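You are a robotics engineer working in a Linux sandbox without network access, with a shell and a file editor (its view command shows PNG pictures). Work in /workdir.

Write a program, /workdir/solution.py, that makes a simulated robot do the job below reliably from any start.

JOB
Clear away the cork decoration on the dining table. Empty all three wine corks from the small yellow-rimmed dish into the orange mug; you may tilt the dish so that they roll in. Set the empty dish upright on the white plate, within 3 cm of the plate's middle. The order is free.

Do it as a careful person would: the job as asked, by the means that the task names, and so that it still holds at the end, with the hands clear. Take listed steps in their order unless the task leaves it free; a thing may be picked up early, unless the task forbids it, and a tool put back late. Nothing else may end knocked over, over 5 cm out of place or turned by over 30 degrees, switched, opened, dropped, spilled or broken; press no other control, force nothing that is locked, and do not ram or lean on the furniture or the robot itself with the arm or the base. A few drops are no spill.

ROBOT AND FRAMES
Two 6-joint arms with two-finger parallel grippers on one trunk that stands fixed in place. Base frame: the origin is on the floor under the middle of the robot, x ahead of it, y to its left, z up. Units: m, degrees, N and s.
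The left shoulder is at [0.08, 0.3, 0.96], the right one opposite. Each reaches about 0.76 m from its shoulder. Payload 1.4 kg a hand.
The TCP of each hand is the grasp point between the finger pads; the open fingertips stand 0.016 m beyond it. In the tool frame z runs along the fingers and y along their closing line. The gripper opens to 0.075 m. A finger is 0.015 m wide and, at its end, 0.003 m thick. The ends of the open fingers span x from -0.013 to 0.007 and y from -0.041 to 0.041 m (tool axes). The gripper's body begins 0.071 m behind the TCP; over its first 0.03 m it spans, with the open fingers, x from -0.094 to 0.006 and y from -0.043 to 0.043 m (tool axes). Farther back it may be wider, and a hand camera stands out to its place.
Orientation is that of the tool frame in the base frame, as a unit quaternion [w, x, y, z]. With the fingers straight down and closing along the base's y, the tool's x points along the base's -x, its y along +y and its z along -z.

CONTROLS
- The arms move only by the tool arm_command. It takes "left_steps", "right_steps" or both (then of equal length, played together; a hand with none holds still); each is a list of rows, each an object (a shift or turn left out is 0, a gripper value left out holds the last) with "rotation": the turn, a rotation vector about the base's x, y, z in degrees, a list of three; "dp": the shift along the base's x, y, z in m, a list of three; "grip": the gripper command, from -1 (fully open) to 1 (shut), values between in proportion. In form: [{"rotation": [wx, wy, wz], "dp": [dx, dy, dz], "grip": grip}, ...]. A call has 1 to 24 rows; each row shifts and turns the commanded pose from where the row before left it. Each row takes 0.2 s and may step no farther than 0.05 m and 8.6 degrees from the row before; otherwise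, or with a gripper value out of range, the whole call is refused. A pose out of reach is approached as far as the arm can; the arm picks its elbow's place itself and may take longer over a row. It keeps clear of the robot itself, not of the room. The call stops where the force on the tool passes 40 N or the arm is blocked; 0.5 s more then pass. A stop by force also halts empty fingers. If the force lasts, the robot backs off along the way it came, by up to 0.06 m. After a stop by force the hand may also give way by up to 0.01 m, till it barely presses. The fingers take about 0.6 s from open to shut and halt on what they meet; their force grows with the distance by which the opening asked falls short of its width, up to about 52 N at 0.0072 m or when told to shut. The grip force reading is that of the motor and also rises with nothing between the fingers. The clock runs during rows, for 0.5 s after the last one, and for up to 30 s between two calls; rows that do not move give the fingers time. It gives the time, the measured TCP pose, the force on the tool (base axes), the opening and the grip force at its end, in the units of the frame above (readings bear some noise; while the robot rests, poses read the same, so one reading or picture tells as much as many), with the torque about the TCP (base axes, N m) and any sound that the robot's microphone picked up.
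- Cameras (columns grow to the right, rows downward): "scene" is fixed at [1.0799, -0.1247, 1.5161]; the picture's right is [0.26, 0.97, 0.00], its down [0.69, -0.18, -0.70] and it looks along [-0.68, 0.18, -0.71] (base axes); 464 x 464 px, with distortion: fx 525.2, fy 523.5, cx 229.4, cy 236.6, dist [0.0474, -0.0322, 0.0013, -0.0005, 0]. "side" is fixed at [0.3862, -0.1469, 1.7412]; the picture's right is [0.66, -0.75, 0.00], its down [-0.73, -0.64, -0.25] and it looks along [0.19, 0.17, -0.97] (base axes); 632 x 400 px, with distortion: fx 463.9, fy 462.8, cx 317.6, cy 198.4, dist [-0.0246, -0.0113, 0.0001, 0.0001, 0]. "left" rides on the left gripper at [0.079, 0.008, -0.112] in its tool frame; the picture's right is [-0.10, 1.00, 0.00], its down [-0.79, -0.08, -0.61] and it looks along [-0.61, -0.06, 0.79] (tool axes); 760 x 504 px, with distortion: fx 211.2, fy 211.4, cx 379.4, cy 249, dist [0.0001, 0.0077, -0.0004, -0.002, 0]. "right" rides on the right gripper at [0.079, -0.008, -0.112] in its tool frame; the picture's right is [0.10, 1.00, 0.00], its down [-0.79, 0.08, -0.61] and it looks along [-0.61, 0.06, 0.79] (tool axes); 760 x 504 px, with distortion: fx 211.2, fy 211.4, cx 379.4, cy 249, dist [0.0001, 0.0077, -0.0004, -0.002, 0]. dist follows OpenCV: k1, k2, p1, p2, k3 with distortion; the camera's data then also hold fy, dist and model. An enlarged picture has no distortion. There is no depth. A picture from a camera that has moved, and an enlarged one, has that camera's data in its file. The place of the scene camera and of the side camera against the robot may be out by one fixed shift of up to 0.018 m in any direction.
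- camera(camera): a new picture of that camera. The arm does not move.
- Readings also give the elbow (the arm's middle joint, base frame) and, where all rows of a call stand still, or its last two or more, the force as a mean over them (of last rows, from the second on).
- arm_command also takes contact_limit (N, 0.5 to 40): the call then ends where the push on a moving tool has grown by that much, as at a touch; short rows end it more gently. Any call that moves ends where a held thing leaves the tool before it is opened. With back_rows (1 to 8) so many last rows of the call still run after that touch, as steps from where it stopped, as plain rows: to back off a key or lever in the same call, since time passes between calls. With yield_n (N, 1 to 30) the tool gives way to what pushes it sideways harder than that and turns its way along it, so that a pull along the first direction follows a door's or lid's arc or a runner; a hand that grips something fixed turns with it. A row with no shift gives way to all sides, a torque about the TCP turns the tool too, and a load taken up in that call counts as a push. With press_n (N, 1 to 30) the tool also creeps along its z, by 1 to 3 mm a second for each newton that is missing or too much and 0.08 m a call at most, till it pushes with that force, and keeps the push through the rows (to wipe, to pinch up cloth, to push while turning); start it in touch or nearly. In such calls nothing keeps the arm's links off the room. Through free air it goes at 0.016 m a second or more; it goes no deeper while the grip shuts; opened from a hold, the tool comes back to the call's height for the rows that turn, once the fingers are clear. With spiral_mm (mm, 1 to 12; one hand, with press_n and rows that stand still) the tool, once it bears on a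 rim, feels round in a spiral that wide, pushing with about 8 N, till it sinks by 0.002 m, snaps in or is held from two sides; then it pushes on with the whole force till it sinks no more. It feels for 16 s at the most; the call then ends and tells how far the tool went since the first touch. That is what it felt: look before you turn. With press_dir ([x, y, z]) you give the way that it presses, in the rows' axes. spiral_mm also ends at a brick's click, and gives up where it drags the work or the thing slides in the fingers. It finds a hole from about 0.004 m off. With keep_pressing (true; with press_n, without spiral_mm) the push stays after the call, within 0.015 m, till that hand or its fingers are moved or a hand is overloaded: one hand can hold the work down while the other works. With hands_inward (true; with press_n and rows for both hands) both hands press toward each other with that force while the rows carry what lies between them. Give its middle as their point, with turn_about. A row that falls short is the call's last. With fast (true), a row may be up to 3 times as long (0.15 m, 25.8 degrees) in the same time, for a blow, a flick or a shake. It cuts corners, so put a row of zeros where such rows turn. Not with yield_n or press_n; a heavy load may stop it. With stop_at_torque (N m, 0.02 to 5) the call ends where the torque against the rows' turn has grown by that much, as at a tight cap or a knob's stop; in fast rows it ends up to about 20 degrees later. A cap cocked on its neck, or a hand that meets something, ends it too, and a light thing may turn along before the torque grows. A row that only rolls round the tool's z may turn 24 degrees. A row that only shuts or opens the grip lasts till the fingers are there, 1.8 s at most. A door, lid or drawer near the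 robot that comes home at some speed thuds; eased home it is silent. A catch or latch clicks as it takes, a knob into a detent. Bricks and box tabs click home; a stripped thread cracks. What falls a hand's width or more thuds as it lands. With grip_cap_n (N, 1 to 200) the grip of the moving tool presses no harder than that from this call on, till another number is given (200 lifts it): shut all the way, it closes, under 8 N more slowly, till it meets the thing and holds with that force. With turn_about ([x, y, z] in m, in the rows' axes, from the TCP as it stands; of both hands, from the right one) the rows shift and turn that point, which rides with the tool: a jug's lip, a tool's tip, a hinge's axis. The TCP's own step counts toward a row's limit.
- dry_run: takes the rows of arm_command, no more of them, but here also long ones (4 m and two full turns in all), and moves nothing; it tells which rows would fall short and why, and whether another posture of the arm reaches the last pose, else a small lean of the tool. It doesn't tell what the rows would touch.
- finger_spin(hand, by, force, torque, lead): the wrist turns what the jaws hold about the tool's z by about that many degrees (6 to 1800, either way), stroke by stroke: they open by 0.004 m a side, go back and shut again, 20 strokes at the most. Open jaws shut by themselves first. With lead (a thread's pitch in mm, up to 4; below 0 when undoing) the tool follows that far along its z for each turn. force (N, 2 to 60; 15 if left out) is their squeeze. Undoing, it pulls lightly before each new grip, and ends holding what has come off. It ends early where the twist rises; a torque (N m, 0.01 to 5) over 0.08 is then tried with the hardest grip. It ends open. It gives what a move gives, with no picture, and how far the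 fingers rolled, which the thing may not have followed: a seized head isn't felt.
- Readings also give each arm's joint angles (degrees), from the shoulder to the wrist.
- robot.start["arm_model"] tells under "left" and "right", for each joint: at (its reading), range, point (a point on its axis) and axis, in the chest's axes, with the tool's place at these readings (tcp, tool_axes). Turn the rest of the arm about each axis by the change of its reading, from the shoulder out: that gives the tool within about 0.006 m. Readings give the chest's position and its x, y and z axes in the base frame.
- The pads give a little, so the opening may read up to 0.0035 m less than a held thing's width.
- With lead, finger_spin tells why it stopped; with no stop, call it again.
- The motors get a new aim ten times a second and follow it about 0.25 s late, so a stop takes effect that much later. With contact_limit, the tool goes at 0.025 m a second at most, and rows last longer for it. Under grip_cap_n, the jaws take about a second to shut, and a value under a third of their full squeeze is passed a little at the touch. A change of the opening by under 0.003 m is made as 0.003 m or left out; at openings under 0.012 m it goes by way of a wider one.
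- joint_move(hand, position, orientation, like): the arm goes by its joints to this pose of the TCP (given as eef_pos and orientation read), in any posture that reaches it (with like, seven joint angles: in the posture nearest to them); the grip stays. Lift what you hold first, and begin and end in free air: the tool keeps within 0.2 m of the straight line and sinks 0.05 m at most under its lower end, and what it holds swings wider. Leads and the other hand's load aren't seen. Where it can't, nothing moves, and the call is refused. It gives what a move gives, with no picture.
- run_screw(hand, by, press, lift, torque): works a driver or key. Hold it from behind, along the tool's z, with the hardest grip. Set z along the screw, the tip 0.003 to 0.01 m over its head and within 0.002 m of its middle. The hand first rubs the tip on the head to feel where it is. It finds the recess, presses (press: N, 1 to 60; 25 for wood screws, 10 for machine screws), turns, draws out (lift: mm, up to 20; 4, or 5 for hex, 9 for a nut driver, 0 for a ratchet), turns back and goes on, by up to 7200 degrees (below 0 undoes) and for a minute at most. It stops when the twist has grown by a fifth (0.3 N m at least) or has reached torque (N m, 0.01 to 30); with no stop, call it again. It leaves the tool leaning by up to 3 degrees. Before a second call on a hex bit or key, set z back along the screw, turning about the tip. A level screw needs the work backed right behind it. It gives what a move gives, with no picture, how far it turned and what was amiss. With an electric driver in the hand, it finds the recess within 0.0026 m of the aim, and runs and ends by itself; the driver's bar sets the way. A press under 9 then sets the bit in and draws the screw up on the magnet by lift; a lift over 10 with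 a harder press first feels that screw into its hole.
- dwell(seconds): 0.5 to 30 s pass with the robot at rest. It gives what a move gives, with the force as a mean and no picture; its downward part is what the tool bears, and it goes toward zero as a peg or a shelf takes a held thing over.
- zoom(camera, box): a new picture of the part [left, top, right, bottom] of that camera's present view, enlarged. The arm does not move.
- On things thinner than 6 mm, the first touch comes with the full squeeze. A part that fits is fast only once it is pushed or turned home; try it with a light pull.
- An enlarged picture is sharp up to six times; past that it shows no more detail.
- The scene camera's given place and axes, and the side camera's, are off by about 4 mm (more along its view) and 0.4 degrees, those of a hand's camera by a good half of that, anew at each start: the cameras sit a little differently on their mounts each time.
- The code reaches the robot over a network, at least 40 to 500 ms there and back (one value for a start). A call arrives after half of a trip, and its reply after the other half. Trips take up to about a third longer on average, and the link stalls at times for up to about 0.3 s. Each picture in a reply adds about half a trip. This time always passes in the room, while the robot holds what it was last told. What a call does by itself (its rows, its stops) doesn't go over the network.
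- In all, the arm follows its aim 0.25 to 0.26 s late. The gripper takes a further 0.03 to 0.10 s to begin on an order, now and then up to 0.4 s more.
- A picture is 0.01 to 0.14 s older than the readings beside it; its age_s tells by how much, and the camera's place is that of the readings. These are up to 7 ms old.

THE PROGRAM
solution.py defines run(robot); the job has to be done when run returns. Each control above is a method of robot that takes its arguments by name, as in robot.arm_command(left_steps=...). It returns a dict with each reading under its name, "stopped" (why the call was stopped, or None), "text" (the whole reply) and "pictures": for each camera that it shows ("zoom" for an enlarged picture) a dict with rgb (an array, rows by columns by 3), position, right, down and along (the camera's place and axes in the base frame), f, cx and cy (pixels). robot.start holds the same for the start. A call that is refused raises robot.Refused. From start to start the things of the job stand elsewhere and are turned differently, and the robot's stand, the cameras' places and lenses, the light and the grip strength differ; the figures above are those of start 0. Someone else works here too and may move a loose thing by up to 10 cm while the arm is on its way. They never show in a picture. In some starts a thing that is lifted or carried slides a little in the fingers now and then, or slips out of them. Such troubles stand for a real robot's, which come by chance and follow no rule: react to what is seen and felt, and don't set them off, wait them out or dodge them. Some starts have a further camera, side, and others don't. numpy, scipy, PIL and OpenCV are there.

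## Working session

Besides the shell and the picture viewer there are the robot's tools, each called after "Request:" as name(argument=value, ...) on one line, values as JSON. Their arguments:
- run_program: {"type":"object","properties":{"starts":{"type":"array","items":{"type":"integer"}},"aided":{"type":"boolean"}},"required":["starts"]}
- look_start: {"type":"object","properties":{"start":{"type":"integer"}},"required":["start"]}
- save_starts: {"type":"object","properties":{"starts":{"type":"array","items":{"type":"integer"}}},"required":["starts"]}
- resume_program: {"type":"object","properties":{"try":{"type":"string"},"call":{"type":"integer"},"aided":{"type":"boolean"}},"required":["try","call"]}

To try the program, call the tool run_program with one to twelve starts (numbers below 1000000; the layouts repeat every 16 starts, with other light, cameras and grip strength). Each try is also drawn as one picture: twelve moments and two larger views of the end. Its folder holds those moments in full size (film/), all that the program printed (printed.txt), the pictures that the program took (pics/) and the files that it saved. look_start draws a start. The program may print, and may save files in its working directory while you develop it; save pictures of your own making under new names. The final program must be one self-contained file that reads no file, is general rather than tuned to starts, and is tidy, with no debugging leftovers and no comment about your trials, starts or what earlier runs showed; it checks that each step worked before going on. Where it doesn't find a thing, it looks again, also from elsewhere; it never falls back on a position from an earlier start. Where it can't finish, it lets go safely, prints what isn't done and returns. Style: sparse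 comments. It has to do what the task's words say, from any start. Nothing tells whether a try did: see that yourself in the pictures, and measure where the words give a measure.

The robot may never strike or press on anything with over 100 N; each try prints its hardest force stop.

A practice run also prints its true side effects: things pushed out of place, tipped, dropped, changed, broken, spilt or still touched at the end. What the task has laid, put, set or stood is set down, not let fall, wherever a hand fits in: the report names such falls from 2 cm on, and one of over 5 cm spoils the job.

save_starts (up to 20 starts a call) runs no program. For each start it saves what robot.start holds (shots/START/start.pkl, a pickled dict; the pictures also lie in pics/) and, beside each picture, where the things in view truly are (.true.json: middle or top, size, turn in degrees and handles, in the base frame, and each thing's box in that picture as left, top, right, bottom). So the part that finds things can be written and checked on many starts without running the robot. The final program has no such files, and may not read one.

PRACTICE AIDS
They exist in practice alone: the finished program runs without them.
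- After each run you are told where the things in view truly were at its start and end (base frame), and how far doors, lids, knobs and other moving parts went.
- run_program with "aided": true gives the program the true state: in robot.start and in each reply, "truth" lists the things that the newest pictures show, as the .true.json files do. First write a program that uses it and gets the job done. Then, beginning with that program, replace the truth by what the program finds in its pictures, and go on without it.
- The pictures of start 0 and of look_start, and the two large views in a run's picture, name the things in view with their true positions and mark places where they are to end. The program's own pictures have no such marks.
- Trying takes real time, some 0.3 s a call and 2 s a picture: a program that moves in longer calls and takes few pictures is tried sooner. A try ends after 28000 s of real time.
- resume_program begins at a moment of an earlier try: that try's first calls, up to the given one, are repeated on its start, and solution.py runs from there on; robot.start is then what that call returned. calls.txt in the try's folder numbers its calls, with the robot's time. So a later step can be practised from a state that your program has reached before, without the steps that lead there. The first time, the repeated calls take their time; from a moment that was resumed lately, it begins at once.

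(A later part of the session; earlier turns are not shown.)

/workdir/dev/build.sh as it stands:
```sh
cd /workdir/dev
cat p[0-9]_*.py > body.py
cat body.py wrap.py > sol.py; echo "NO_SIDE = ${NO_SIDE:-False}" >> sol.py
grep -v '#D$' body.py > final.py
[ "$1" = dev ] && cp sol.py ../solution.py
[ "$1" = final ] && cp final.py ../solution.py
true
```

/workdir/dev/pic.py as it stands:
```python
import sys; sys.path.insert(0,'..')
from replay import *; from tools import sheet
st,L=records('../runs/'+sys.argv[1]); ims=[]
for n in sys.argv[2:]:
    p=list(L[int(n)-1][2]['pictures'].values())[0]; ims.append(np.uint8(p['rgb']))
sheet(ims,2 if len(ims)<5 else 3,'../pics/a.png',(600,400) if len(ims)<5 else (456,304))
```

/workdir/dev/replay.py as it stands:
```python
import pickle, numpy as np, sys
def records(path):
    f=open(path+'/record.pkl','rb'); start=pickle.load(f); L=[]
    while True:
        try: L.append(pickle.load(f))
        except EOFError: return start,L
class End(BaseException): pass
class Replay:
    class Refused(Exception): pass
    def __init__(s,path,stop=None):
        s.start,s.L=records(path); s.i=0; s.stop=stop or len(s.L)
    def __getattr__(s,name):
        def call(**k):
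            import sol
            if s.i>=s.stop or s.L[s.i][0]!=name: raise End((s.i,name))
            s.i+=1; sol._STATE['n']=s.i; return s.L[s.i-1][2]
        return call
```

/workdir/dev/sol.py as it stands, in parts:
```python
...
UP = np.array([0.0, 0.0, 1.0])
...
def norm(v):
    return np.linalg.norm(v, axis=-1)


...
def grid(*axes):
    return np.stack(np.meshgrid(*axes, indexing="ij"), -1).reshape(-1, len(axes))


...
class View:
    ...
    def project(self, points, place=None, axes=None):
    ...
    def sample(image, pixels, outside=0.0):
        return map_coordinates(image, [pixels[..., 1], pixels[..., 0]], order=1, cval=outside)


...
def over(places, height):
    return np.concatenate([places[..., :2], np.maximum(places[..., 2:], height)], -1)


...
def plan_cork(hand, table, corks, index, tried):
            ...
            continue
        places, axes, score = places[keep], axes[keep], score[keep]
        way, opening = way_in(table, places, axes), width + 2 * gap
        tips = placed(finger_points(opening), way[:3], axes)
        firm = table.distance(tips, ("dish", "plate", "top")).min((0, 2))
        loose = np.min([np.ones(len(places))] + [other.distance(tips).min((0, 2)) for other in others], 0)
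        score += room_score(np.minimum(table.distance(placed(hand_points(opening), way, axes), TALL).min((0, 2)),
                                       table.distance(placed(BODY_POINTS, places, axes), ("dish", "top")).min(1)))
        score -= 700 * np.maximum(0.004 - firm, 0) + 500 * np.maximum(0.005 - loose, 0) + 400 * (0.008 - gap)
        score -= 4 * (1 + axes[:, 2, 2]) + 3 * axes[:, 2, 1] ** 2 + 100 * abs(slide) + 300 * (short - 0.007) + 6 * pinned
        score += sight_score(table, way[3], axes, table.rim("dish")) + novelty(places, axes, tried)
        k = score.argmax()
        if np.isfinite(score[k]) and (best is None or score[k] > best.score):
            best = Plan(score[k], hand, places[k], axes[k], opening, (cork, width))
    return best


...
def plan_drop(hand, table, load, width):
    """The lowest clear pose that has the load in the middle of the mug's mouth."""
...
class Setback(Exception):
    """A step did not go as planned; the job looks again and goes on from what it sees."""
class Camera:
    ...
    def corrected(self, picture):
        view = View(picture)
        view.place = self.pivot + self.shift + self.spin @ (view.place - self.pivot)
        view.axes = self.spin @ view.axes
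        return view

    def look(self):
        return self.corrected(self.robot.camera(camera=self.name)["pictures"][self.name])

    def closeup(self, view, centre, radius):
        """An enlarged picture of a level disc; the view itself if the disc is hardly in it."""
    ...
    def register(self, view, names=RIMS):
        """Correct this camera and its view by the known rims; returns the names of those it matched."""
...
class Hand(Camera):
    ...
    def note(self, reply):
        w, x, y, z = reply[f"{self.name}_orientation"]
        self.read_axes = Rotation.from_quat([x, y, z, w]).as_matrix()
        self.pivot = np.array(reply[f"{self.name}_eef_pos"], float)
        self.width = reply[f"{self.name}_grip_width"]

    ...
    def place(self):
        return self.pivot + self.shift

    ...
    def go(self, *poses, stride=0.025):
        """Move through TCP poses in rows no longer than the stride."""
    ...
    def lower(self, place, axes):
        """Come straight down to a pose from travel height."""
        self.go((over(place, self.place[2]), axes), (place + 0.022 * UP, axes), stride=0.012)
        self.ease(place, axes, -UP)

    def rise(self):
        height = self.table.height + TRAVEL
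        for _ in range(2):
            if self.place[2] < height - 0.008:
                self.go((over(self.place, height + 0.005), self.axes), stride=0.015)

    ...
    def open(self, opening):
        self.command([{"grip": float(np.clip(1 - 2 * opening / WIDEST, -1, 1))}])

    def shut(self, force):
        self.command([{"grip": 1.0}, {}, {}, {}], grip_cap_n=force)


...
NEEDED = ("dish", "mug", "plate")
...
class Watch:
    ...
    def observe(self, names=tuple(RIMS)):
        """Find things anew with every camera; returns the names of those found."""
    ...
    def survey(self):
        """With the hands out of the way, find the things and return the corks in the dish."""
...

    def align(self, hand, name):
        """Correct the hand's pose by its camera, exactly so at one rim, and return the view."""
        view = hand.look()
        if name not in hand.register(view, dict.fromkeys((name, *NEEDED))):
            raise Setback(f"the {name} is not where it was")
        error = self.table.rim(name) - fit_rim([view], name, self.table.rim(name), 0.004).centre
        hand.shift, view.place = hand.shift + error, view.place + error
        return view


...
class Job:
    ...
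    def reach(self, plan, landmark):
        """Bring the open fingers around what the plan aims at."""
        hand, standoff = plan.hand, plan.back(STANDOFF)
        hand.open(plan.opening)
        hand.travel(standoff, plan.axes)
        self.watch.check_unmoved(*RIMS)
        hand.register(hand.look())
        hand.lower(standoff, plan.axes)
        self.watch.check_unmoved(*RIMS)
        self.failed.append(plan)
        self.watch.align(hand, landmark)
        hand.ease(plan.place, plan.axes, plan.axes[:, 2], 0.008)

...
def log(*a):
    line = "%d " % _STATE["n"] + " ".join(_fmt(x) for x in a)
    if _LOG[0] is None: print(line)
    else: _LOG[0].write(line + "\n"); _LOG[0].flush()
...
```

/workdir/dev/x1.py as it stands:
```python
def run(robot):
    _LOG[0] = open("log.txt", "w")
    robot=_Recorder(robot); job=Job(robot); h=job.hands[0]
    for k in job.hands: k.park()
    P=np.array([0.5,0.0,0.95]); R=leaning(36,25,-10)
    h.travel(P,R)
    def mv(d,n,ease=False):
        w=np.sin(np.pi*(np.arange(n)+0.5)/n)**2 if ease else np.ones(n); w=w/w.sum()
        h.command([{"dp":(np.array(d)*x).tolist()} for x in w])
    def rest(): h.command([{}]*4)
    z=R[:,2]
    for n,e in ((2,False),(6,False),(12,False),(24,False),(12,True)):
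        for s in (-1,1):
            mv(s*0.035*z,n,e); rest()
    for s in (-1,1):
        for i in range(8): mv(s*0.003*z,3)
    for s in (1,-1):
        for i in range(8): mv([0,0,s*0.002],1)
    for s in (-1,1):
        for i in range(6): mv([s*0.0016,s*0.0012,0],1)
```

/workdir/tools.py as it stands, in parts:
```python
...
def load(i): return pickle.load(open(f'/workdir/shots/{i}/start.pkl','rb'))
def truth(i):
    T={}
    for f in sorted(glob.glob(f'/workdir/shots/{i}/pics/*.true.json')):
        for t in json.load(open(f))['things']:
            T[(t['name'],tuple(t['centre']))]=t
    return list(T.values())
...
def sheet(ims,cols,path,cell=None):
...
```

View /workdir/runs/010_start31/film.png

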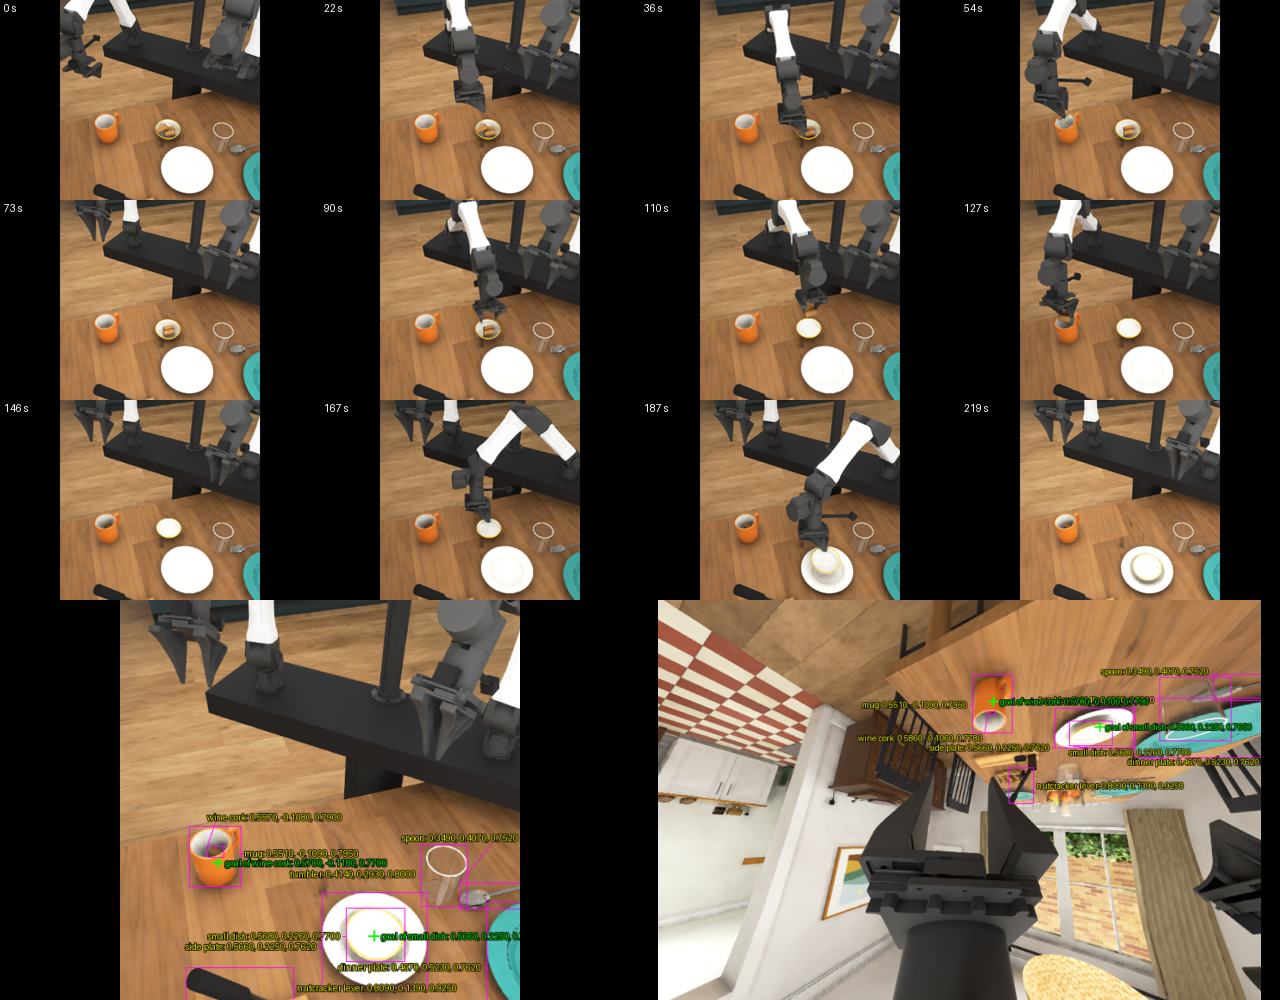

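```bash
cd /workdir/dev; sed -n '/^129 drop/,/^169/p' ../runs/010_start37/log.txt | grep -v "  go" | cut -c1-200;  sed -n '/^9[0-9] drop/,/release/p' ../runs/010_start41/log.txt | grep -v "  go" | cut -c1-200; python3 pic.py 010_start37 144 169; cp ../pics/a.png ../pics/b.png; python3 pic.py 010_start41 112 105; python3 -c "
from PIL import Image
a=Image.open('../pics/a.png');b=Image.open('../pics/b.png');c=Image.new('RGB',(a.width,a.height+b.height));c.paste(b,(0,0));c.paste(a,(0,b.height));c.save('../pics/a.png')"
```

```text
129 drop -3.2 [0.4167 -0.0021 0.8625] [-41.9 40.3 62.6 63.0 -15.8 -48.3] 0.0421
135 register left [-2.7 -2.2 5.6] [17.1 -17.2 0.7519] {plate:0.93 dish:1.00}
144 register left [-2.8 -2.4 5.4] [15.1 -19.8 0.7109] {plate:0.90 dish:1.00}
144 SETBACK the mug is not where it was
148 locate scene dish [0.4681 0.1315 0.7476]
150 register right [0.8075 1.7 -1.5] [-3.7 -8.1 -4.0] {mug:0.61 plate:0.36 dish:0.40}
151 register left [-2.4 -2.5 2.8] [-4.1 -14.4 -0.6577] {dish:0.94 mug:0.42 plate:0.93}
151 observe (dish mug plate glass) 1
151 drop -3.2 [0.4167 -0.0021 0.8625] [-41.9 40.3 62.6 63.0 -15.8 -48.3] 0.0421
155 register left [-2.5 -2.6 2.7] [-5.0 -14.9 0.7177] {dish:0.97 mug:0.85 plate:0.88}
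162 register left [-2.4 -2.5 2.8] [-3.8 -14.1 0.2786] {mug:0.43 dish:0.93 plate:0.83}
169 register left [-2.4 -2.3 2.8] [-3.0 -13.1 0.5542] {mug:0.46}
97 drop -2.8 [0.5424 -0.1866 0.8708] [11.9 39.3 64.0 51.8 -0.2496 14.5] 0.0420
103 register right [-2.6 4.0 1.9] [4.2 4.2 -1.21] {plate:1.00 dish:0.93}
112 register right [-2.5 4.0 1.8] [5.0 2.7 -0.5099] {dish:0.89 plate:0.97}
112 SETBACK the mug is not where it was
116 locate scene dish [0.5061 0.0266 0.7586]
118 register right [-2.3 3.8 0.4230] [-4.5 3.9 -1.40] {dish:0.94 mug:0.74 plate:0.74}
119 register left [-0.4199 3.1 -0.8842] [-10.0 7.5 -0.3653] {dish:1.00 mug:0.85 plate:0.88}
119 observe (dish mug plate glass) 1
119 drop -2.7 [0.5424 -0.1866 0.8708] [11.9 39.3 64.0 51.8 -0.2496 14.5] 0.0420
123 register right [-2.2 3.9 0.3854] [-4.3 4.5 -1.7] {dish:0.75 mug:0.93 plate:0.69}
130 register right [-2.2 3.8 0.4248] [-4.2 3.7 -1.07] {mug:0.75 dish:0.82 plate:0.74}
136 register right [-3.1 5.4 0.4229] [-4.2 3.6 -0.3531] {mug:0.56}
136 release [-1.8 -0.4294 1.24] 0.0420Traceback (most recent call last):
  File "/workdir/dev/pic.py", line 5, in <module>
    p=list(L[int(n)-1][2]['pictures'].values())[0]; ims.append(np.uint8(p['rgb']))
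      ~~~~~~~~~~~~~~~~~~~~~~~~~~~~~~~~~~~~~~~~~^^^
IndexError: list index out of range
```

View /workdir/pics/a.png

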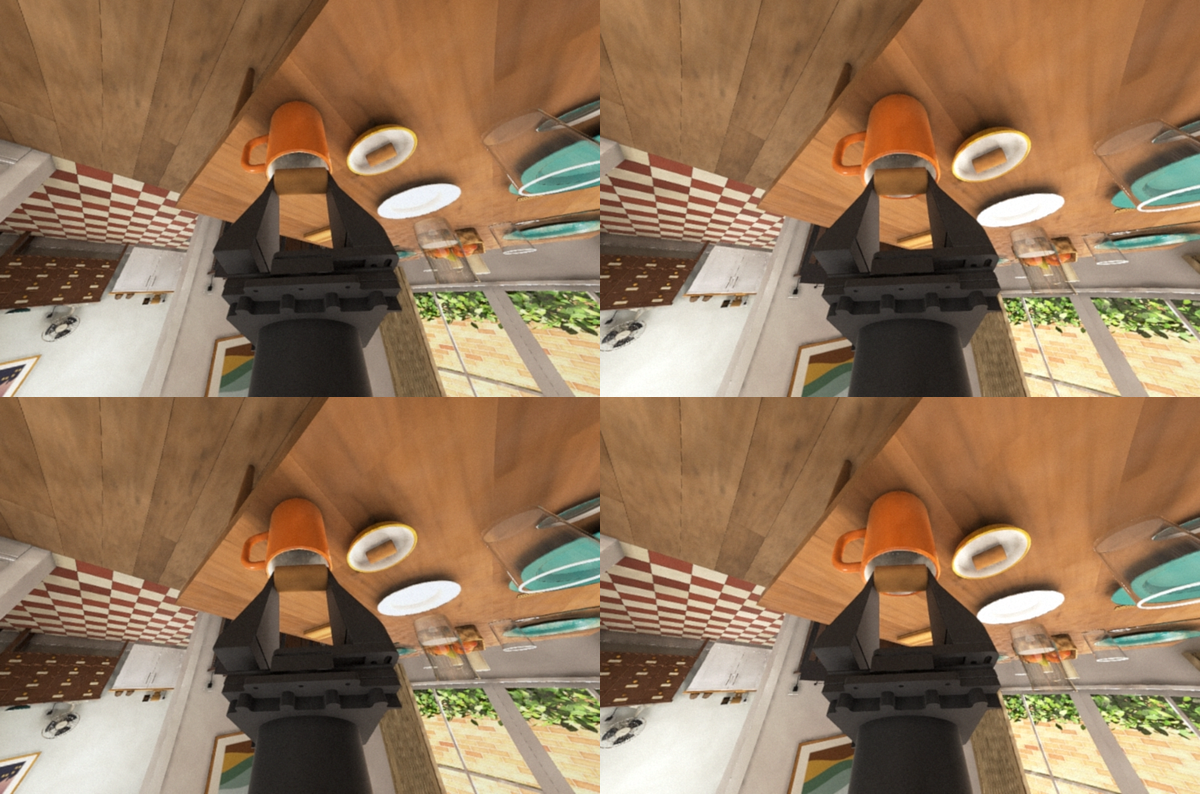

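```bash
cd /workdir/dev; python3 - <<'E'
p=open('p4_plan.py').read()
p=p.replace("score -= 700 * np.maximum(0.004 - firm, 0) + 500 * np.maximum(0.005 - loose, 0) + 400 * (0.008 - gap)",
"score -= 700 * np.maximum(0.004 - firm, 0) + 400 * (0.008 - gap)\n        score -= 500 * np.maximum(0.005 - loose, 0) + 700 * np.maximum(-loose, 0)")
open('p4_plan.py','w').write(p)
p=open('p6_job.py').read()
p=p.replace('''    def align(self, hand, name):
        """Correct the hand's pose by its camera, exactly so at one rim, and return the view."""
        view = hand.look()
        if name not in hand.register(view, dict.fromkeys((name, *NEEDED))):''','''    def align(self, hand, name, others=NEEDED):
        """Correct the hand's pose by its camera, exactly so at one rim, and return the view."""
        view = hand.look()
        if name not in hand.register(view, dict.fromkeys((name, *others))):''')
p=p.replace('''        hand.register(hand.look())
        hand.lower(plan.place + 0.025 * UP, plan.axes)
        self.watch.align(hand, "mug")''','''        hand.register(hand.look(), ("mug", "plate"))
        hand.lower(plan.place + 0.025 * UP, plan.axes)
        self.watch.align(hand, "mug", ("plate",))''')
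open('p6_job.py','w').write(p)
p=open('wrap.py').read()
p+='''

FAULT = None
_drop = Job.drop_cork
_faults = [0]
def _faulty_drop(self, hand, load, width):
    if FAULT in ("cork", "corkdata") and not _faults[0]:
        _faults[0] = 1
        rnd = np.random.default_rng(int(abs(hand.robot.start["left_eef_pos"][0]) * 1e4) + int(abs(hand.pivot[1]) * 1e4))
        plan = plan_drop(hand, self.table, load, width)
        hand.rise()
        share = rnd.uniform(0.25, 0.8)
        at = hand.place + share * (over(plan.place, hand.place[2]) - hand.place) + rnd.normal(0, 0.02, 3) * [1, 1, 0]
        hand.go((at, hand.axes))
        hand.open(0.06); hand.shut(20)
        log("FAULT", share, at)
        raise Setback("injected slip")
    return _drop(self, hand, load, width)
Job.drop_cork = _faulty_drop
_step = Job.step
def _data_step(self):
    if FAULT == "corkdata" and _faults[0]:
        self.watch.survey()
        robot = self.hands[0].robot
        things = {}
        for camera in self.watch.fixed + self.hands:
            for t in robot.camera(camera=camera.name)["truth"]:
                if t["name"] == "wine cork": things[tuple(t["centre"])] = t
        for c, t in things.items():
            if norm((c - self.table.foot["dish"])[:2]) > 0.05:
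                log("STRAY", np.array(c), t.get("yaw"), t.get("size"))
                for camera, view in self.watch.views.items(): camera.closeup(view, np.array(c), 0.04)
        return True
    return _step(self)
Job.step = _data_step
'''
open('wrap.py','w').write(p)
E
sed -i 's|>> sol.py|>> sol.py; echo "FAULT = \\"${FAULT:-}\\"" >> sol.py|' build.sh; FAULT=corkdata sh build.sh dev; tail -3 ../solution.py; python3 - <<'E'
import pickle
import sys; sys.path.insert(0,'/workdir')
from tools import *
print(truth(0)[0])
E
grep -n "truth" /workdir/dev/x1.py /workdir/runs/00[23]*/solution.py | head -5
```

```text
Job.step = _data_step
NO_SIDE = False
FAULT = "corkdata"
{'name': 'wine cork', 'centre': [0.51, 0.025, 0.768], 'size': [0.023, 0.023, 0.042], 'yaw': 43.0, 'tilt': 90, 'foot_top_z': [0.755, 0.782], 'box': [282, 215, 302, 226]}
/workdir/runs/002_start0/solution.py:8:    print(s['truth'])
/workdir/runs/002_start0/solution.py:9:    T={t['name']:t for t in (s['truth']['things'] if isinstance(s['truth'],dict) else s['truth'])}
/workdir/runs/003_start0/solution.py:5:    T={t['name']:t for t in s['truth']}
/workdir/runs/003_start0/solution.py:14:    pickle.dump((s['truth'],log),open('fixed.pkl','wb'))
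/workdir/runs/003_start12/solution.py:5:    T={t['name']:t for t in s['truth']}
```

Request:
run_program(starts=[42,43,44,45,46,47,48,49], aided=true)

```text
start 42: the program ran to its end; ended at 69 s after 60 calls; force stops 0; side effects: none; picture: runs/011_start42/film.png
truly, at the start (base frame, m): wine cork middle [0.51, 0.025, 0.768], turned 43.0 degrees; mug middle [0.587, -0.156, 0.795], turned 136.0 degrees; wine cork middle [0.533, 0.004, 0.786], turned 53.0 degrees; wine cork middle [0.531, 0.036, 0.772], turned 43.0 degrees; small dish middle [0.516, 0.021, 0.765], turned 45.0 degrees; side plate middle [0.675, 0.202, 0.762], turned -137.0 degrees; tumbler middle [0.484, 0.223, 0.8], turned 45.0 degrees; spoon middle [0.42, 0.337, 0.752], turned -135.0 degrees
truly, at the end (base frame, m): wine cork middle [0.51, 0.025, 0.768], turned 43.0 degrees; mug middle [0.598, -0.214, 0.795], turned 142.0 degrees; wine cork middle [0.46, -0.122, 0.762], turned -119.0 degrees; wine cork middle [0.531, 0.035, 0.772], turned 43.0 degrees; small dish middle [0.516, 0.021, 0.765], turned 45.0 degrees; side plate middle [0.675, 0.202, 0.762], turned -137.0 degrees; tumbler middle [0.484, 0.223, 0.8], turned 45.0 degrees; spoon middle [0.42, 0.337, 0.752], turned -135.0 degrees; dinner plate middle [0.537, 0.453, 0.762], turned 45.0 degrees
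truly, parts that move: nutcracker lever turns from 0 (shut) to 60 (open) degrees: 0.1 at the start, 0.1 to 0.1 on the way, 0.1 at the end
Setback: the cork has slipped out

start 43: the program ran to its end; ended at 58 s after 61 calls; force stops 0; side effects: none; picture: runs/011_start43/film.png
truly, at the start (base frame, m): wine cork middle [0.475, 0.061, 0.768], turned 43.0 degrees; mug middle [0.583, -0.121, 0.795], turned 86.0 degrees; wine cork middle [0.498, 0.039, 0.786], turned 53.0 degrees; wine cork middle [0.496, 0.071, 0.772], turned 43.0 degrees; small dish middle [0.481, 0.057, 0.765], turned 45.0 degrees; side plate middle [0.59, 0.17, 0.762], turned -43.0 degrees; tumbler middle [0.449, 0.258, 0.8], turned 45.0 degrees; spoon middle [0.385, 0.372, 0.752], turned -135.0 degrees
truly, at the end (base frame, m): wine cork middle [0.471, 0.053, 0.769], turned 48.0 degrees; mug middle [0.583, -0.121, 0.795], turned 86.0 degrees; wine cork middle [0.463, -0.03, 0.762], turned 46.0 degrees; wine cork middle [0.491, 0.067, 0.769], turned 49.0 degrees; small dish middle [0.481, 0.057, 0.765], turned 45.0 degrees; side plate middle [0.59, 0.17, 0.762], turned -43.0 degrees; tumbler middle [0.449, 0.258, 0.8], turned 45.0 degrees; spoon middle [0.385, 0.372, 0.752], turned -135.0 degrees; dinner plate middle [0.502, 0.488, 0.762], turned 45.0 degrees
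truly, parts that move: nutcracker lever turns from 0 (shut) to 60 (open) degrees: 0.1 at the start, 0.1 to 0.1 on the way, 0.1 at the end
Setback: the cork has slipped out

start 44: the program ran to its end; ended at 78 s after 61 calls; force stops 0; side effects: none; picture: runs/011_start44/film.png
truly, at the start (base frame, m): wine cork middle [0.475, 0.061, 0.768], turned 43.0 degrees; mug middle [0.535, -0.073, 0.795], turned 139.0 degrees; wine cork middle [0.498, 0.039, 0.786], turned 53.0 degrees; wine cork middle [0.496, 0.071, 0.772], turned 43.0 degrees; small dish middle [0.481, 0.057, 0.765], turned 45.0 degrees; side plate middle [0.583, 0.177, 0.762], turned -42.0 degrees; tumbler middle [0.449, 0.258, 0.8], turned 45.0 degrees; spoon middle [0.385, 0.372, 0.752], turned -135.0 degrees
truly, at the end (base frame, m): wine cork middle [0.474, 0.062, 0.768], turned 55.0 degrees; mug middle [0.535, -0.073, 0.795], turned 139.0 degrees; wine cork middle [0.632, 0.019, 0.762], turned 124.0 degrees; wine cork middle [0.494, 0.075, 0.773], turned 55.0 degrees; small dish middle [0.481, 0.056, 0.765], turned 45.0 degrees; side plate middle [0.583, 0.177, 0.762], turned -42.0 degrees; tumbler middle [0.449, 0.258, 0.8], turned 45.0 degrees; spoon middle [0.385, 0.372, 0.752], turned -135.0 degrees; dinner plate middle [0.502, 0.488, 0.762], turned 45.0 degrees
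truly, parts that move: nutcracker lever turns from 0 (shut) to 60 (open) degrees: 0.1 at the start, 0.1 to 0.1 on the way, 0.1 at the end
Setback: the cork has slipped out

start 45: the program ran to its end; ended at 76 s after 58 calls; force stops 0; side effects: none; picture: runs/011_start45/film.png
truly, at the start (base frame, m): wine cork middle [0.475, 0.061, 0.768], turned 43.0 degrees; mug middle [0.564, -0.156, 0.795], turned -126.0 degrees; wine cork middle [0.498, 0.039, 0.786], turned 53.0 degrees; wine cork middle [0.496, 0.071, 0.772], turned 43.0 degrees; small dish middle [0.481, 0.057, 0.765], turned 45.0 degrees; side plate middle [0.619, 0.163, 0.762], turned 137.0 degrees; tumbler middle [0.449, 0.258, 0.8], turned 45.0 degrees; spoon middle [0.385, 0.372, 0.752], turned -135.0 degrees
truly, at the end (base frame, m): wine cork middle [0.474, 0.061, 0.768], turned 43.0 degrees; mug middle [0.564, -0.156, 0.795], turned -126.0 degrees; wine cork middle [0.449, -0.053, 0.762], turned 72.0 degrees; wine cork middle [0.496, 0.071, 0.772], turned 43.0 degrees; small dish middle [0.481, 0.056, 0.765], turned 45.0 degrees; side plate middle [0.619, 0.163, 0.762], turned 137.0 degrees; tumbler middle [0.449, 0.258, 0.8], turned 45.0 degrees; spoon middle [0.385, 0.372, 0.752], turned -135.0 degrees; dinner plate middle [0.502, 0.488, 0.762], turned 45.0 degrees
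truly, parts that move: nutcracker lever turns from 0 (shut) to 60 (open) degrees: 0.1 at the start, 0.1 to 0.1 on the way, 0.1 at the end
Setback: the cork has slipped out

start 46: the program ran to its end; ended at 54 s after 52 calls; force stops 0; side effects: none; picture: runs/011_start46/film.png
truly, at the start (base frame, m): wine cork middle [0.475, 0.06, 0.768], turned 43.0 degrees; mug middle [0.542, -0.113, 0.795], turned -101.0 degrees; wine cork middle [0.498, 0.039, 0.786], turned 53.0 degrees; wine cork middle [0.496, 0.071, 0.772], turned 43.0 degrees; small dish middle [0.481, 0.056, 0.765], turned 45.0 degrees; side plate middle [0.656, 0.248, 0.762], turned -57.0 degrees; tumbler middle [0.449, 0.258, 0.8], turned 45.0 degrees; spoon middle [0.385, 0.372, 0.752], turned -135.0 degrees
truly, at the end (base frame, m): wine cork middle [0.471, 0.057, 0.768], turned 42.0 degrees; mug middle [0.542, -0.113, 0.795], turned -101.0 degrees; wine cork middle [0.46, 0.028, 0.786], turned 121.0 degrees; wine cork middle [0.493, 0.067, 0.768], turned 42.0 degrees; small dish middle [0.481, 0.056, 0.765], turned 45.0 degrees; side plate middle [0.656, 0.248, 0.762], turned -57.0 degrees; tumbler middle [0.449, 0.258, 0.8], turned 45.0 degrees; spoon middle [0.385, 0.372, 0.752], turned -135.0 degrees; dinner plate middle [0.502, 0.488, 0.762], turned 45.0 degrees
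truly, parts that move: nutcracker lever turns from 0 (shut) to 60 (open) degrees: 0.1 at the start, 0.1 to 0.1 on the way, 0.1 at the end
Setback: the cork has slipped out

start 47: the program ran to its end; ended at 60 s after 59 calls; force stops 0; side effects: none; picture: runs/011_start47/film.png
truly, at the start (base frame, m): wine cork middle [0.439, 0.096, 0.768], turned 43.0 degrees; mug middle [0.551, -0.109, 0.795], turned 175.0 degrees; wine cork middle [0.463, 0.075, 0.786], turned 53.0 degrees; wine cork middle [0.461, 0.106, 0.772], turned 43.0 degrees; small dish middle [0.446, 0.092, 0.765], turned 45.0 degrees; side plate middle [0.566, 0.225, 0.762], turned -34.0 degrees; tumbler middle [0.414, 0.293, 0.8], turned 45.0 degrees; spoon middle [0.349, 0.407, 0.752], turned -135.0 degrees; dinner plate middle [0.467, 0.523, 0.762], turned 45.0 degrees
truly, at the end (base frame, m): wine cork middle [0.436, 0.091, 0.768], turned 38.0 degrees; mug middle [0.551, -0.109, 0.795], turned 175.0 degrees; wine cork middle [0.476, 0.027, 0.762], turned 47.0 degrees; wine cork middle [0.456, 0.101, 0.769], turned 38.0 degrees; small dish middle [0.446, 0.091, 0.765], turned 43.0 degrees; side plate middle [0.566, 0.225, 0.762], turned -34.0 degrees; tumbler middle [0.414, 0.293, 0.8], turned 45.0 degrees; spoon middle [0.349, 0.407, 0.752], turned -135.0 degrees; dinner plate middle [0.467, 0.523, 0.762], turned 45.0 degrees; nutcracker lever middle [0.809, 0.139, 0.925], turned to 0.1 degrees (shut 0.0, open 60.0)
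truly, parts that move: nutcracker lever turns from 0 (shut) to 60 (open) degrees: 0.1 at the start, 0.1 to 0.1 on the way, 0.1 at the end
Setback: the cork has slipped out

start 48: the program ran to its end; ended at 86 s after 57 calls; force stops 0; side effects: none; picture: runs/011_start48/film.png
truly, at the start (base frame, m): wine cork middle [0.51, 0.025, 0.768], turned 43.0 degrees; mug middle [0.595, -0.195, 0.795], turned -156.0 degrees; wine cork middle [0.533, 0.004, 0.786], turned 53.0 degrees; wine cork middle [0.531, 0.035, 0.772], turned 43.0 degrees; small dish middle [0.516, 0.021, 0.765], turned 45.0 degrees; side plate middle [0.699, 0.166, 0.762], turned 45.0 degrees; tumbler middle [0.484, 0.223, 0.8], turned 45.0 degrees; spoon middle [0.42, 0.336, 0.752], turned -135.0 degrees
truly, at the end (base frame, m): wine cork middle [0.511, 0.028, 0.768], turned 56.0 degrees; mug middle [0.595, -0.195, 0.795], turned -156.0 degrees; wine cork middle [0.499, -0.003, 0.779], turned 139.0 degrees; wine cork middle [0.531, 0.041, 0.774], turned 56.0 degrees; small dish middle [0.517, 0.021, 0.765], turned 46.0 degrees; side plate middle [0.699, 0.166, 0.762], turned 45.0 degrees; tumbler middle [0.484, 0.223, 0.8], turned 45.0 degrees; spoon middle [0.42, 0.336, 0.752], turned -135.0 degrees; dinner plate middle [0.537, 0.452, 0.762], turned 45.0 degrees
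truly, parts that move: nutcracker lever turns from 0 (shut) to 60 (open) degrees: 0.1 at the start, 0.1 to 0.1 on the way, 0.1 at the end
Setback: the cork has slipped out

start 49: the program ran to its end; ended at 63 s after 60 calls; force stops 0; side effects: none; picture: runs/011_start49/film.png
truly, at the start (base frame, m): wine cork middle [0.475, 0.06, 0.768], turned 43.0 degrees; mug middle [0.498, -0.113, 0.795], turned 156.0 degrees; wine cork middle [0.498, 0.039, 0.786], turned 53.0 degrees; wine cork middle [0.496, 0.071, 0.772], turned 43.0 degrees; small dish middle [0.481, 0.056, 0.765], turned 45.0 degrees; side plate middle [0.588, 0.197, 0.762], turned 48.0 degrees; tumbler middle [0.449, 0.258, 0.8], turned 45.0 degrees; spoon middle [0.385, 0.372, 0.752], turned -135.0 degrees
truly, at the end (base frame, m): wine cork middle [0.475, 0.062, 0.768], turned 61.0 degrees; mug middle [0.498, -0.113, 0.795], turned 156.0 degrees; wine cork middle [0.469, -0.058, 0.771], turned 4.0 degrees; wine cork middle [0.493, 0.077, 0.774], turned 61.0 degrees; small dish middle [0.481, 0.056, 0.765], turned 44.0 degrees; side plate middle [0.588, 0.197, 0.762], turned 48.0 degrees; tumbler middle [0.449, 0.258, 0.8], turned 45.0 degrees; spoon middle [0.385, 0.372, 0.752], turned -135.0 degrees; dinner plate middle [0.502, 0.488, 0.762], turned 45.0 degrees
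truly, parts that move: nutcracker lever turns from 0 (shut) to 60 (open) degrees: 0.1 at the start, 0.1 to 0.1 on the way, 0.1 at the end
Setback: the cork has slipped out
```

```bash
cd /workdir/dev; grep -E "STRAY|corks" ../runs/011_*/log.txt | cut -c9-230; python3 - <<'E'
import sys; sys.path.insert(0,'..')
from replay import *; from tools import sheet
ims=[]
for s in (42,43,44,45,47,49):
    st,L=records(f'../runs/011_start{s}')
    for r in L[-4:]:
        ims.append(np.uint8(list(r[2]['pictures'].values())[0]['rgb']))
    print([(r[0],r[1].get('camera'),im.shape) for r,im in zip(L[-4:],ims[-4:])][::3])
sheet(ims,4,'../pics/a.png',(300,210))
E
```

```text
011_start42/log.txt:15 corks 4 0.0047 (([0.5138 0.0365 0.7734] [-0.6752 0.7375 -0.0140]) ([0.5348 0.0462 0.7770] [-0.6893 0.7243 0.0182]) ([0.5372 0.0150 0.7915] [-0.5815 0.5917 0.5583]))
011_start42/log.txt:52 corks 4 0.0084 (([0.5138 0.0366 0.7735] [-0.6752 0.7376 0.0051]) ([0.5349 0.0465 0.7770] [-0.6776 0.7352 0.0160]))
011_start42/log.txt:56 STRAY [0.4600 -0.1220 0.7620] -119.0 (0.0230 0.0230 0.0420)
011_start43/log.txt:15 corks 4 0.0039 (([0.5104 0.0704 0.7695] [-0.6921 0.7211 0.0318]) ([0.4896 0.0598 0.7664] [-0.6875 0.7259 0.0213]) ([0.5122 0.0393 0.7845] [-0.5848 0.5845 0.5625]))
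011_start43/log.txt:53 corks 4 0.0103 (([0.5049 0.0666 0.7665] [-0.7544 0.6564 0.0080]) ([0.4847 0.0526 0.7663] [-0.7489 0.6619 0.0320]))
011_start43/log.txt:57 STRAY [0.4630 -0.0300 0.7620] 46.0 (0.0230 0.0230 0.0420)
011_start44/log.txt:14 corks 4 0.0058 (([0.4997 0.0182 0.7884] [-0.5850 0.5990 0.5468]) ([0.4769 0.0392 0.7703] [-0.6898 0.7234 0.0298]) ([0.4980 0.0497 0.7732] [-0.6833 0.7295 0.0322]))
011_start44/log.txt:53 corks 4 0.0095 (([0.4964 0.0544 0.7747] [-0.8211 0.5701 0.0284]) ([0.4762 0.0410 0.7702] [-0.8144 0.5803 0.0054]))
011_start44/log.txt:57 STRAY [0.6320 0.0190 0.7620] 124.0 (0.0230 0.0230 0.0420)
011_start45/log.txt:15 corks 4 0.0042 (([0.4949 0.0852 0.7629] [-0.6835 0.7298 0.0148]) ([0.4741 0.0750 0.7598] [-0.6916 0.7222 0.0102]) ([0.4969 0.0539 0.7779] [-0.5863 0.5834 0.5620]))
011_start45/log.txt:50 corks 4 0.0059 (([0.4948 0.0857 0.7625] [-0.6795 0.7336 0.0049]) ([0.4735 0.0751 0.7599] [-0.6843 0.7291 0.0101]))
011_start45/log.txt:54 STRAY [0.4490 -0.0530 0.7620] 72.0 (0.0230 0.0230 0.0420)
011_start46/log.txt:14 corks 4 0.0048 (([0.4933 0.0580 0.7725] [-0.6853 0.7272 0.0389]) ([0.4948 0.0269 0.7881] [-0.5819 0.5880 0.5619]) ([0.4723 0.0477 0.7691] [-0.6884 0.7232 0.0549]))
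011_start46/log.txt:48 corks 4 0.0059 (([0.4566 0.0153 0.7888] [-0.6116 -0.5599 0.5589]) ([0.4897 0.0545 0.7697] [-0.6767 0.7350 0.0439]) ([0.4681 0.0439 0.7692] [-0.6515 0.7571 0.0479]))
011_start47/log.txt:15 corks 4 0.0046 (([0.4517 0.0907 0.7827] [-0.5966 0.5831 0.5514]) ([0.4286 0.1118 0.7642] [-0.6984 0.7147 0.0373]) ([0.4496 0.1221 0.7673] [-0.6959 0.7150 0.0671]))
011_start47/log.txt:51 corks 4 0.0081 (([0.4453 0.1172 0.7646] [-0.6479 0.7586 0.0692]) ([0.4245 0.1068 0.7645] [-0.6305 0.7753 0.0364]))
011_start47/log.txt:55 STRAY [0.4760 0.0270 0.7620] 47.0 (0.0230 0.0230 0.0420)
011_start48/log.txt:14 corks 4 0.0030 (([0.5310 -0.0087 0.7864] [-0.5909 0.5805 0.5603]) ([0.5291 0.0227 0.7716] [-0.6851 0.7274 0.0394]) ([0.5081 0.0126 0.7678] [-0.6907 0.7221 0.0388]))
011_start48/log.txt:53 corks 4 0.0054 (([0.5084 0.0154 0.7678] [-0.8245 0.5657 0.0148]) ([0.4955 -0.0158 0.7797] [-0.7239 -0.2010 0.6599]) ([0.5289 0.0288 0.7734] [-0.8287 0.5595 0.0146]))
011_start49/log.txt:14 corks 4 0.0047 (([0.4903 0.0417 0.7932] [-0.5897 0.5828 0.5591]) ([0.4672 0.0625 0.7749] [-0.6936 0.7199 0.0272]) ([0.4882 0.0729 0.7781] [-0.6978 0.7154 0.0346]))
011_start49/log.txt:52 corks 4 0.0067 (([0.4851 0.0802 0.7799] [-0.8741 0.4858 0.0015]) ([0.4670 0.0647 0.7745] [-0.8738 0.4863 -0.0086]))
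011_start49/log.txt:56 STRAY [0.4690 -0.0580 0.7710] 4.0 (0.0230 0.0230 0.0420)
[('zoom', 'scene', (464, 464, 3)), ('zoom', 'left', (505, 760, 3))]
[('zoom', 'scene', (464, 464, 3)), ('zoom', 'left', (505, 760, 3))]
[('zoom', 'scene', (464, 464, 3)), ('zoom', 'left', (505, 760, 3))]
[('zoom', 'scene', (464, 464, 3)), ('zoom', 'left', (505, 760, 3))]
[('zoom', 'scene', (464, 464, 3)), ('zoom', 'left', (505, 760, 3))]
[('zoom', 'scene', (464, 464, 3)), ('zoom', 'left', (505, 760, 3))]
```

View /workdir/pics/a.png

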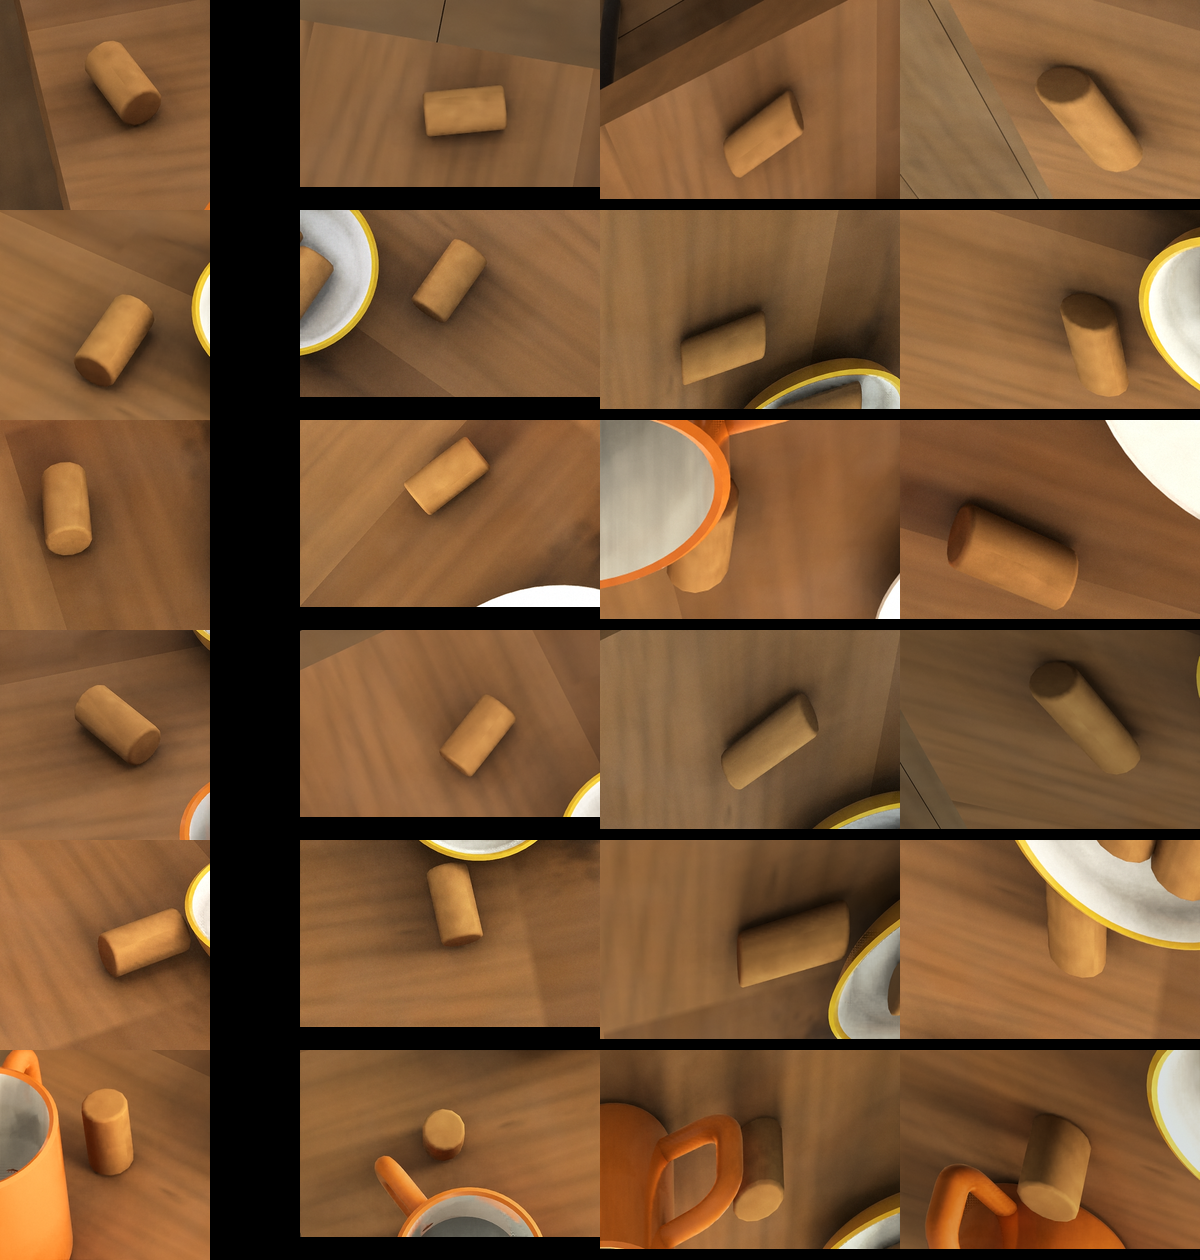

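```bash
cd /workdir/dev; cat > stray_data.py <<'E'
import sys,pickle,re; from replay import *; import sol; from sol import *
from copy import deepcopy
sol.log=lambda *a: None; sol.FAULT=''
out={}
for s in range(42,50):
    d=f'../runs/011_start{s}'; r=Replay(d); job=Job(r); job.watch.survey()
    first=(dict(job.table.foot),job.table.height,job.table.handles,list(job.watch.views.values()))
    n=[int(l.split()[0]) for l in open(d+'/log.txt') if ' corks ' in l][-1]; i=n
    while r.L[i-1][0]!='arm_command': i-=1
    for j in range(i-12,i):
        if r.L[j][0]=='arm_command':
            for h in job.hands: h.note(r.L[j][2])
    for h in job.hands: h.spin,h.shift=h.spin.copy(),h.shift.copy()
    r.i=i; job.watch.observe(); views=list(job.watch.views.values())
    stray=[l for l in open(d+'/log.txt') if 'STRAY' in l]
    zooms=[c.corrected(x[2]['pictures']['zoom']) for c,x in zip(job.watch.views,r.L[-4:])] if stray else None
    tr=[t for x in r.L[n:n+4] for t in x[2]['truth']]; T={t['name']:t for t in tr}
    off=job.table.foot['dish']-(np.array(T['small dish']['centre'])-[0,0,0.015])
    v=[float(x) for x in re.findall(r'-?\d+\.?\d*',stray[0])] if stray else None
    out[s]=dict(first=first,second=(dict(job.table.foot),job.table.height,job.table.handles,views),zooms=zooms,stray=v and np.array(v[1:4])+off,yaw=v and v[4])
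    print(s,len(views),off.round(3),out[s]['stray'])
pickle.dump(out,open('stray.pkl','wb'))
E
python3 stray_data.py; cat > t_stray.py <<'E'
import sys,pickle,time; sys.path.insert(0,'..'); from tools import sheet; from sol import *
D=pickle.load(open('stray.pkl','rb')); ims=[]
for s in (42,45,47):
    foot,h,handles,views=D[s]['second']
    side=np.arange(-0.3,0.3,0.002); P=np.array([0.56,0.02,h+0.0115])+grid(side,side,[0.]).reshape(300,300,3)
    for v in views:
        px=v.project(P); ims.append(np.uint8(np.stack([v.sample(v.rgb[...,k],px) for k in range(3)],-1))[::-1,::-1])
sheet(ims,4,'../pics/a.png')
E
python3 t_stray.py
```

```text
42 4 [0.004 0.011 0.007] [ 0.46373954 -0.11063757  0.76856123]
43 4 [ 0.014 -0.001 -0.001] [ 0.47718392 -0.03059426  0.76105964]
44 4 [ 0.002 -0.021  0.003] [ 0.63415442 -0.00236102  0.76497598]
45 4 [-0.001  0.015 -0.007] [ 0.44767915 -0.03774506  0.75467259]
46 4 [-0.003 -0.012  0.002] None
47 4 [-0.011  0.016 -0.003] [0.46461079 0.04326677 0.7591282 ]
48 4 [-0.003 -0.013  0.001] None
49 4 [-0.007  0.002  0.008] [ 0.46158946 -0.05575919  0.77863487]
```

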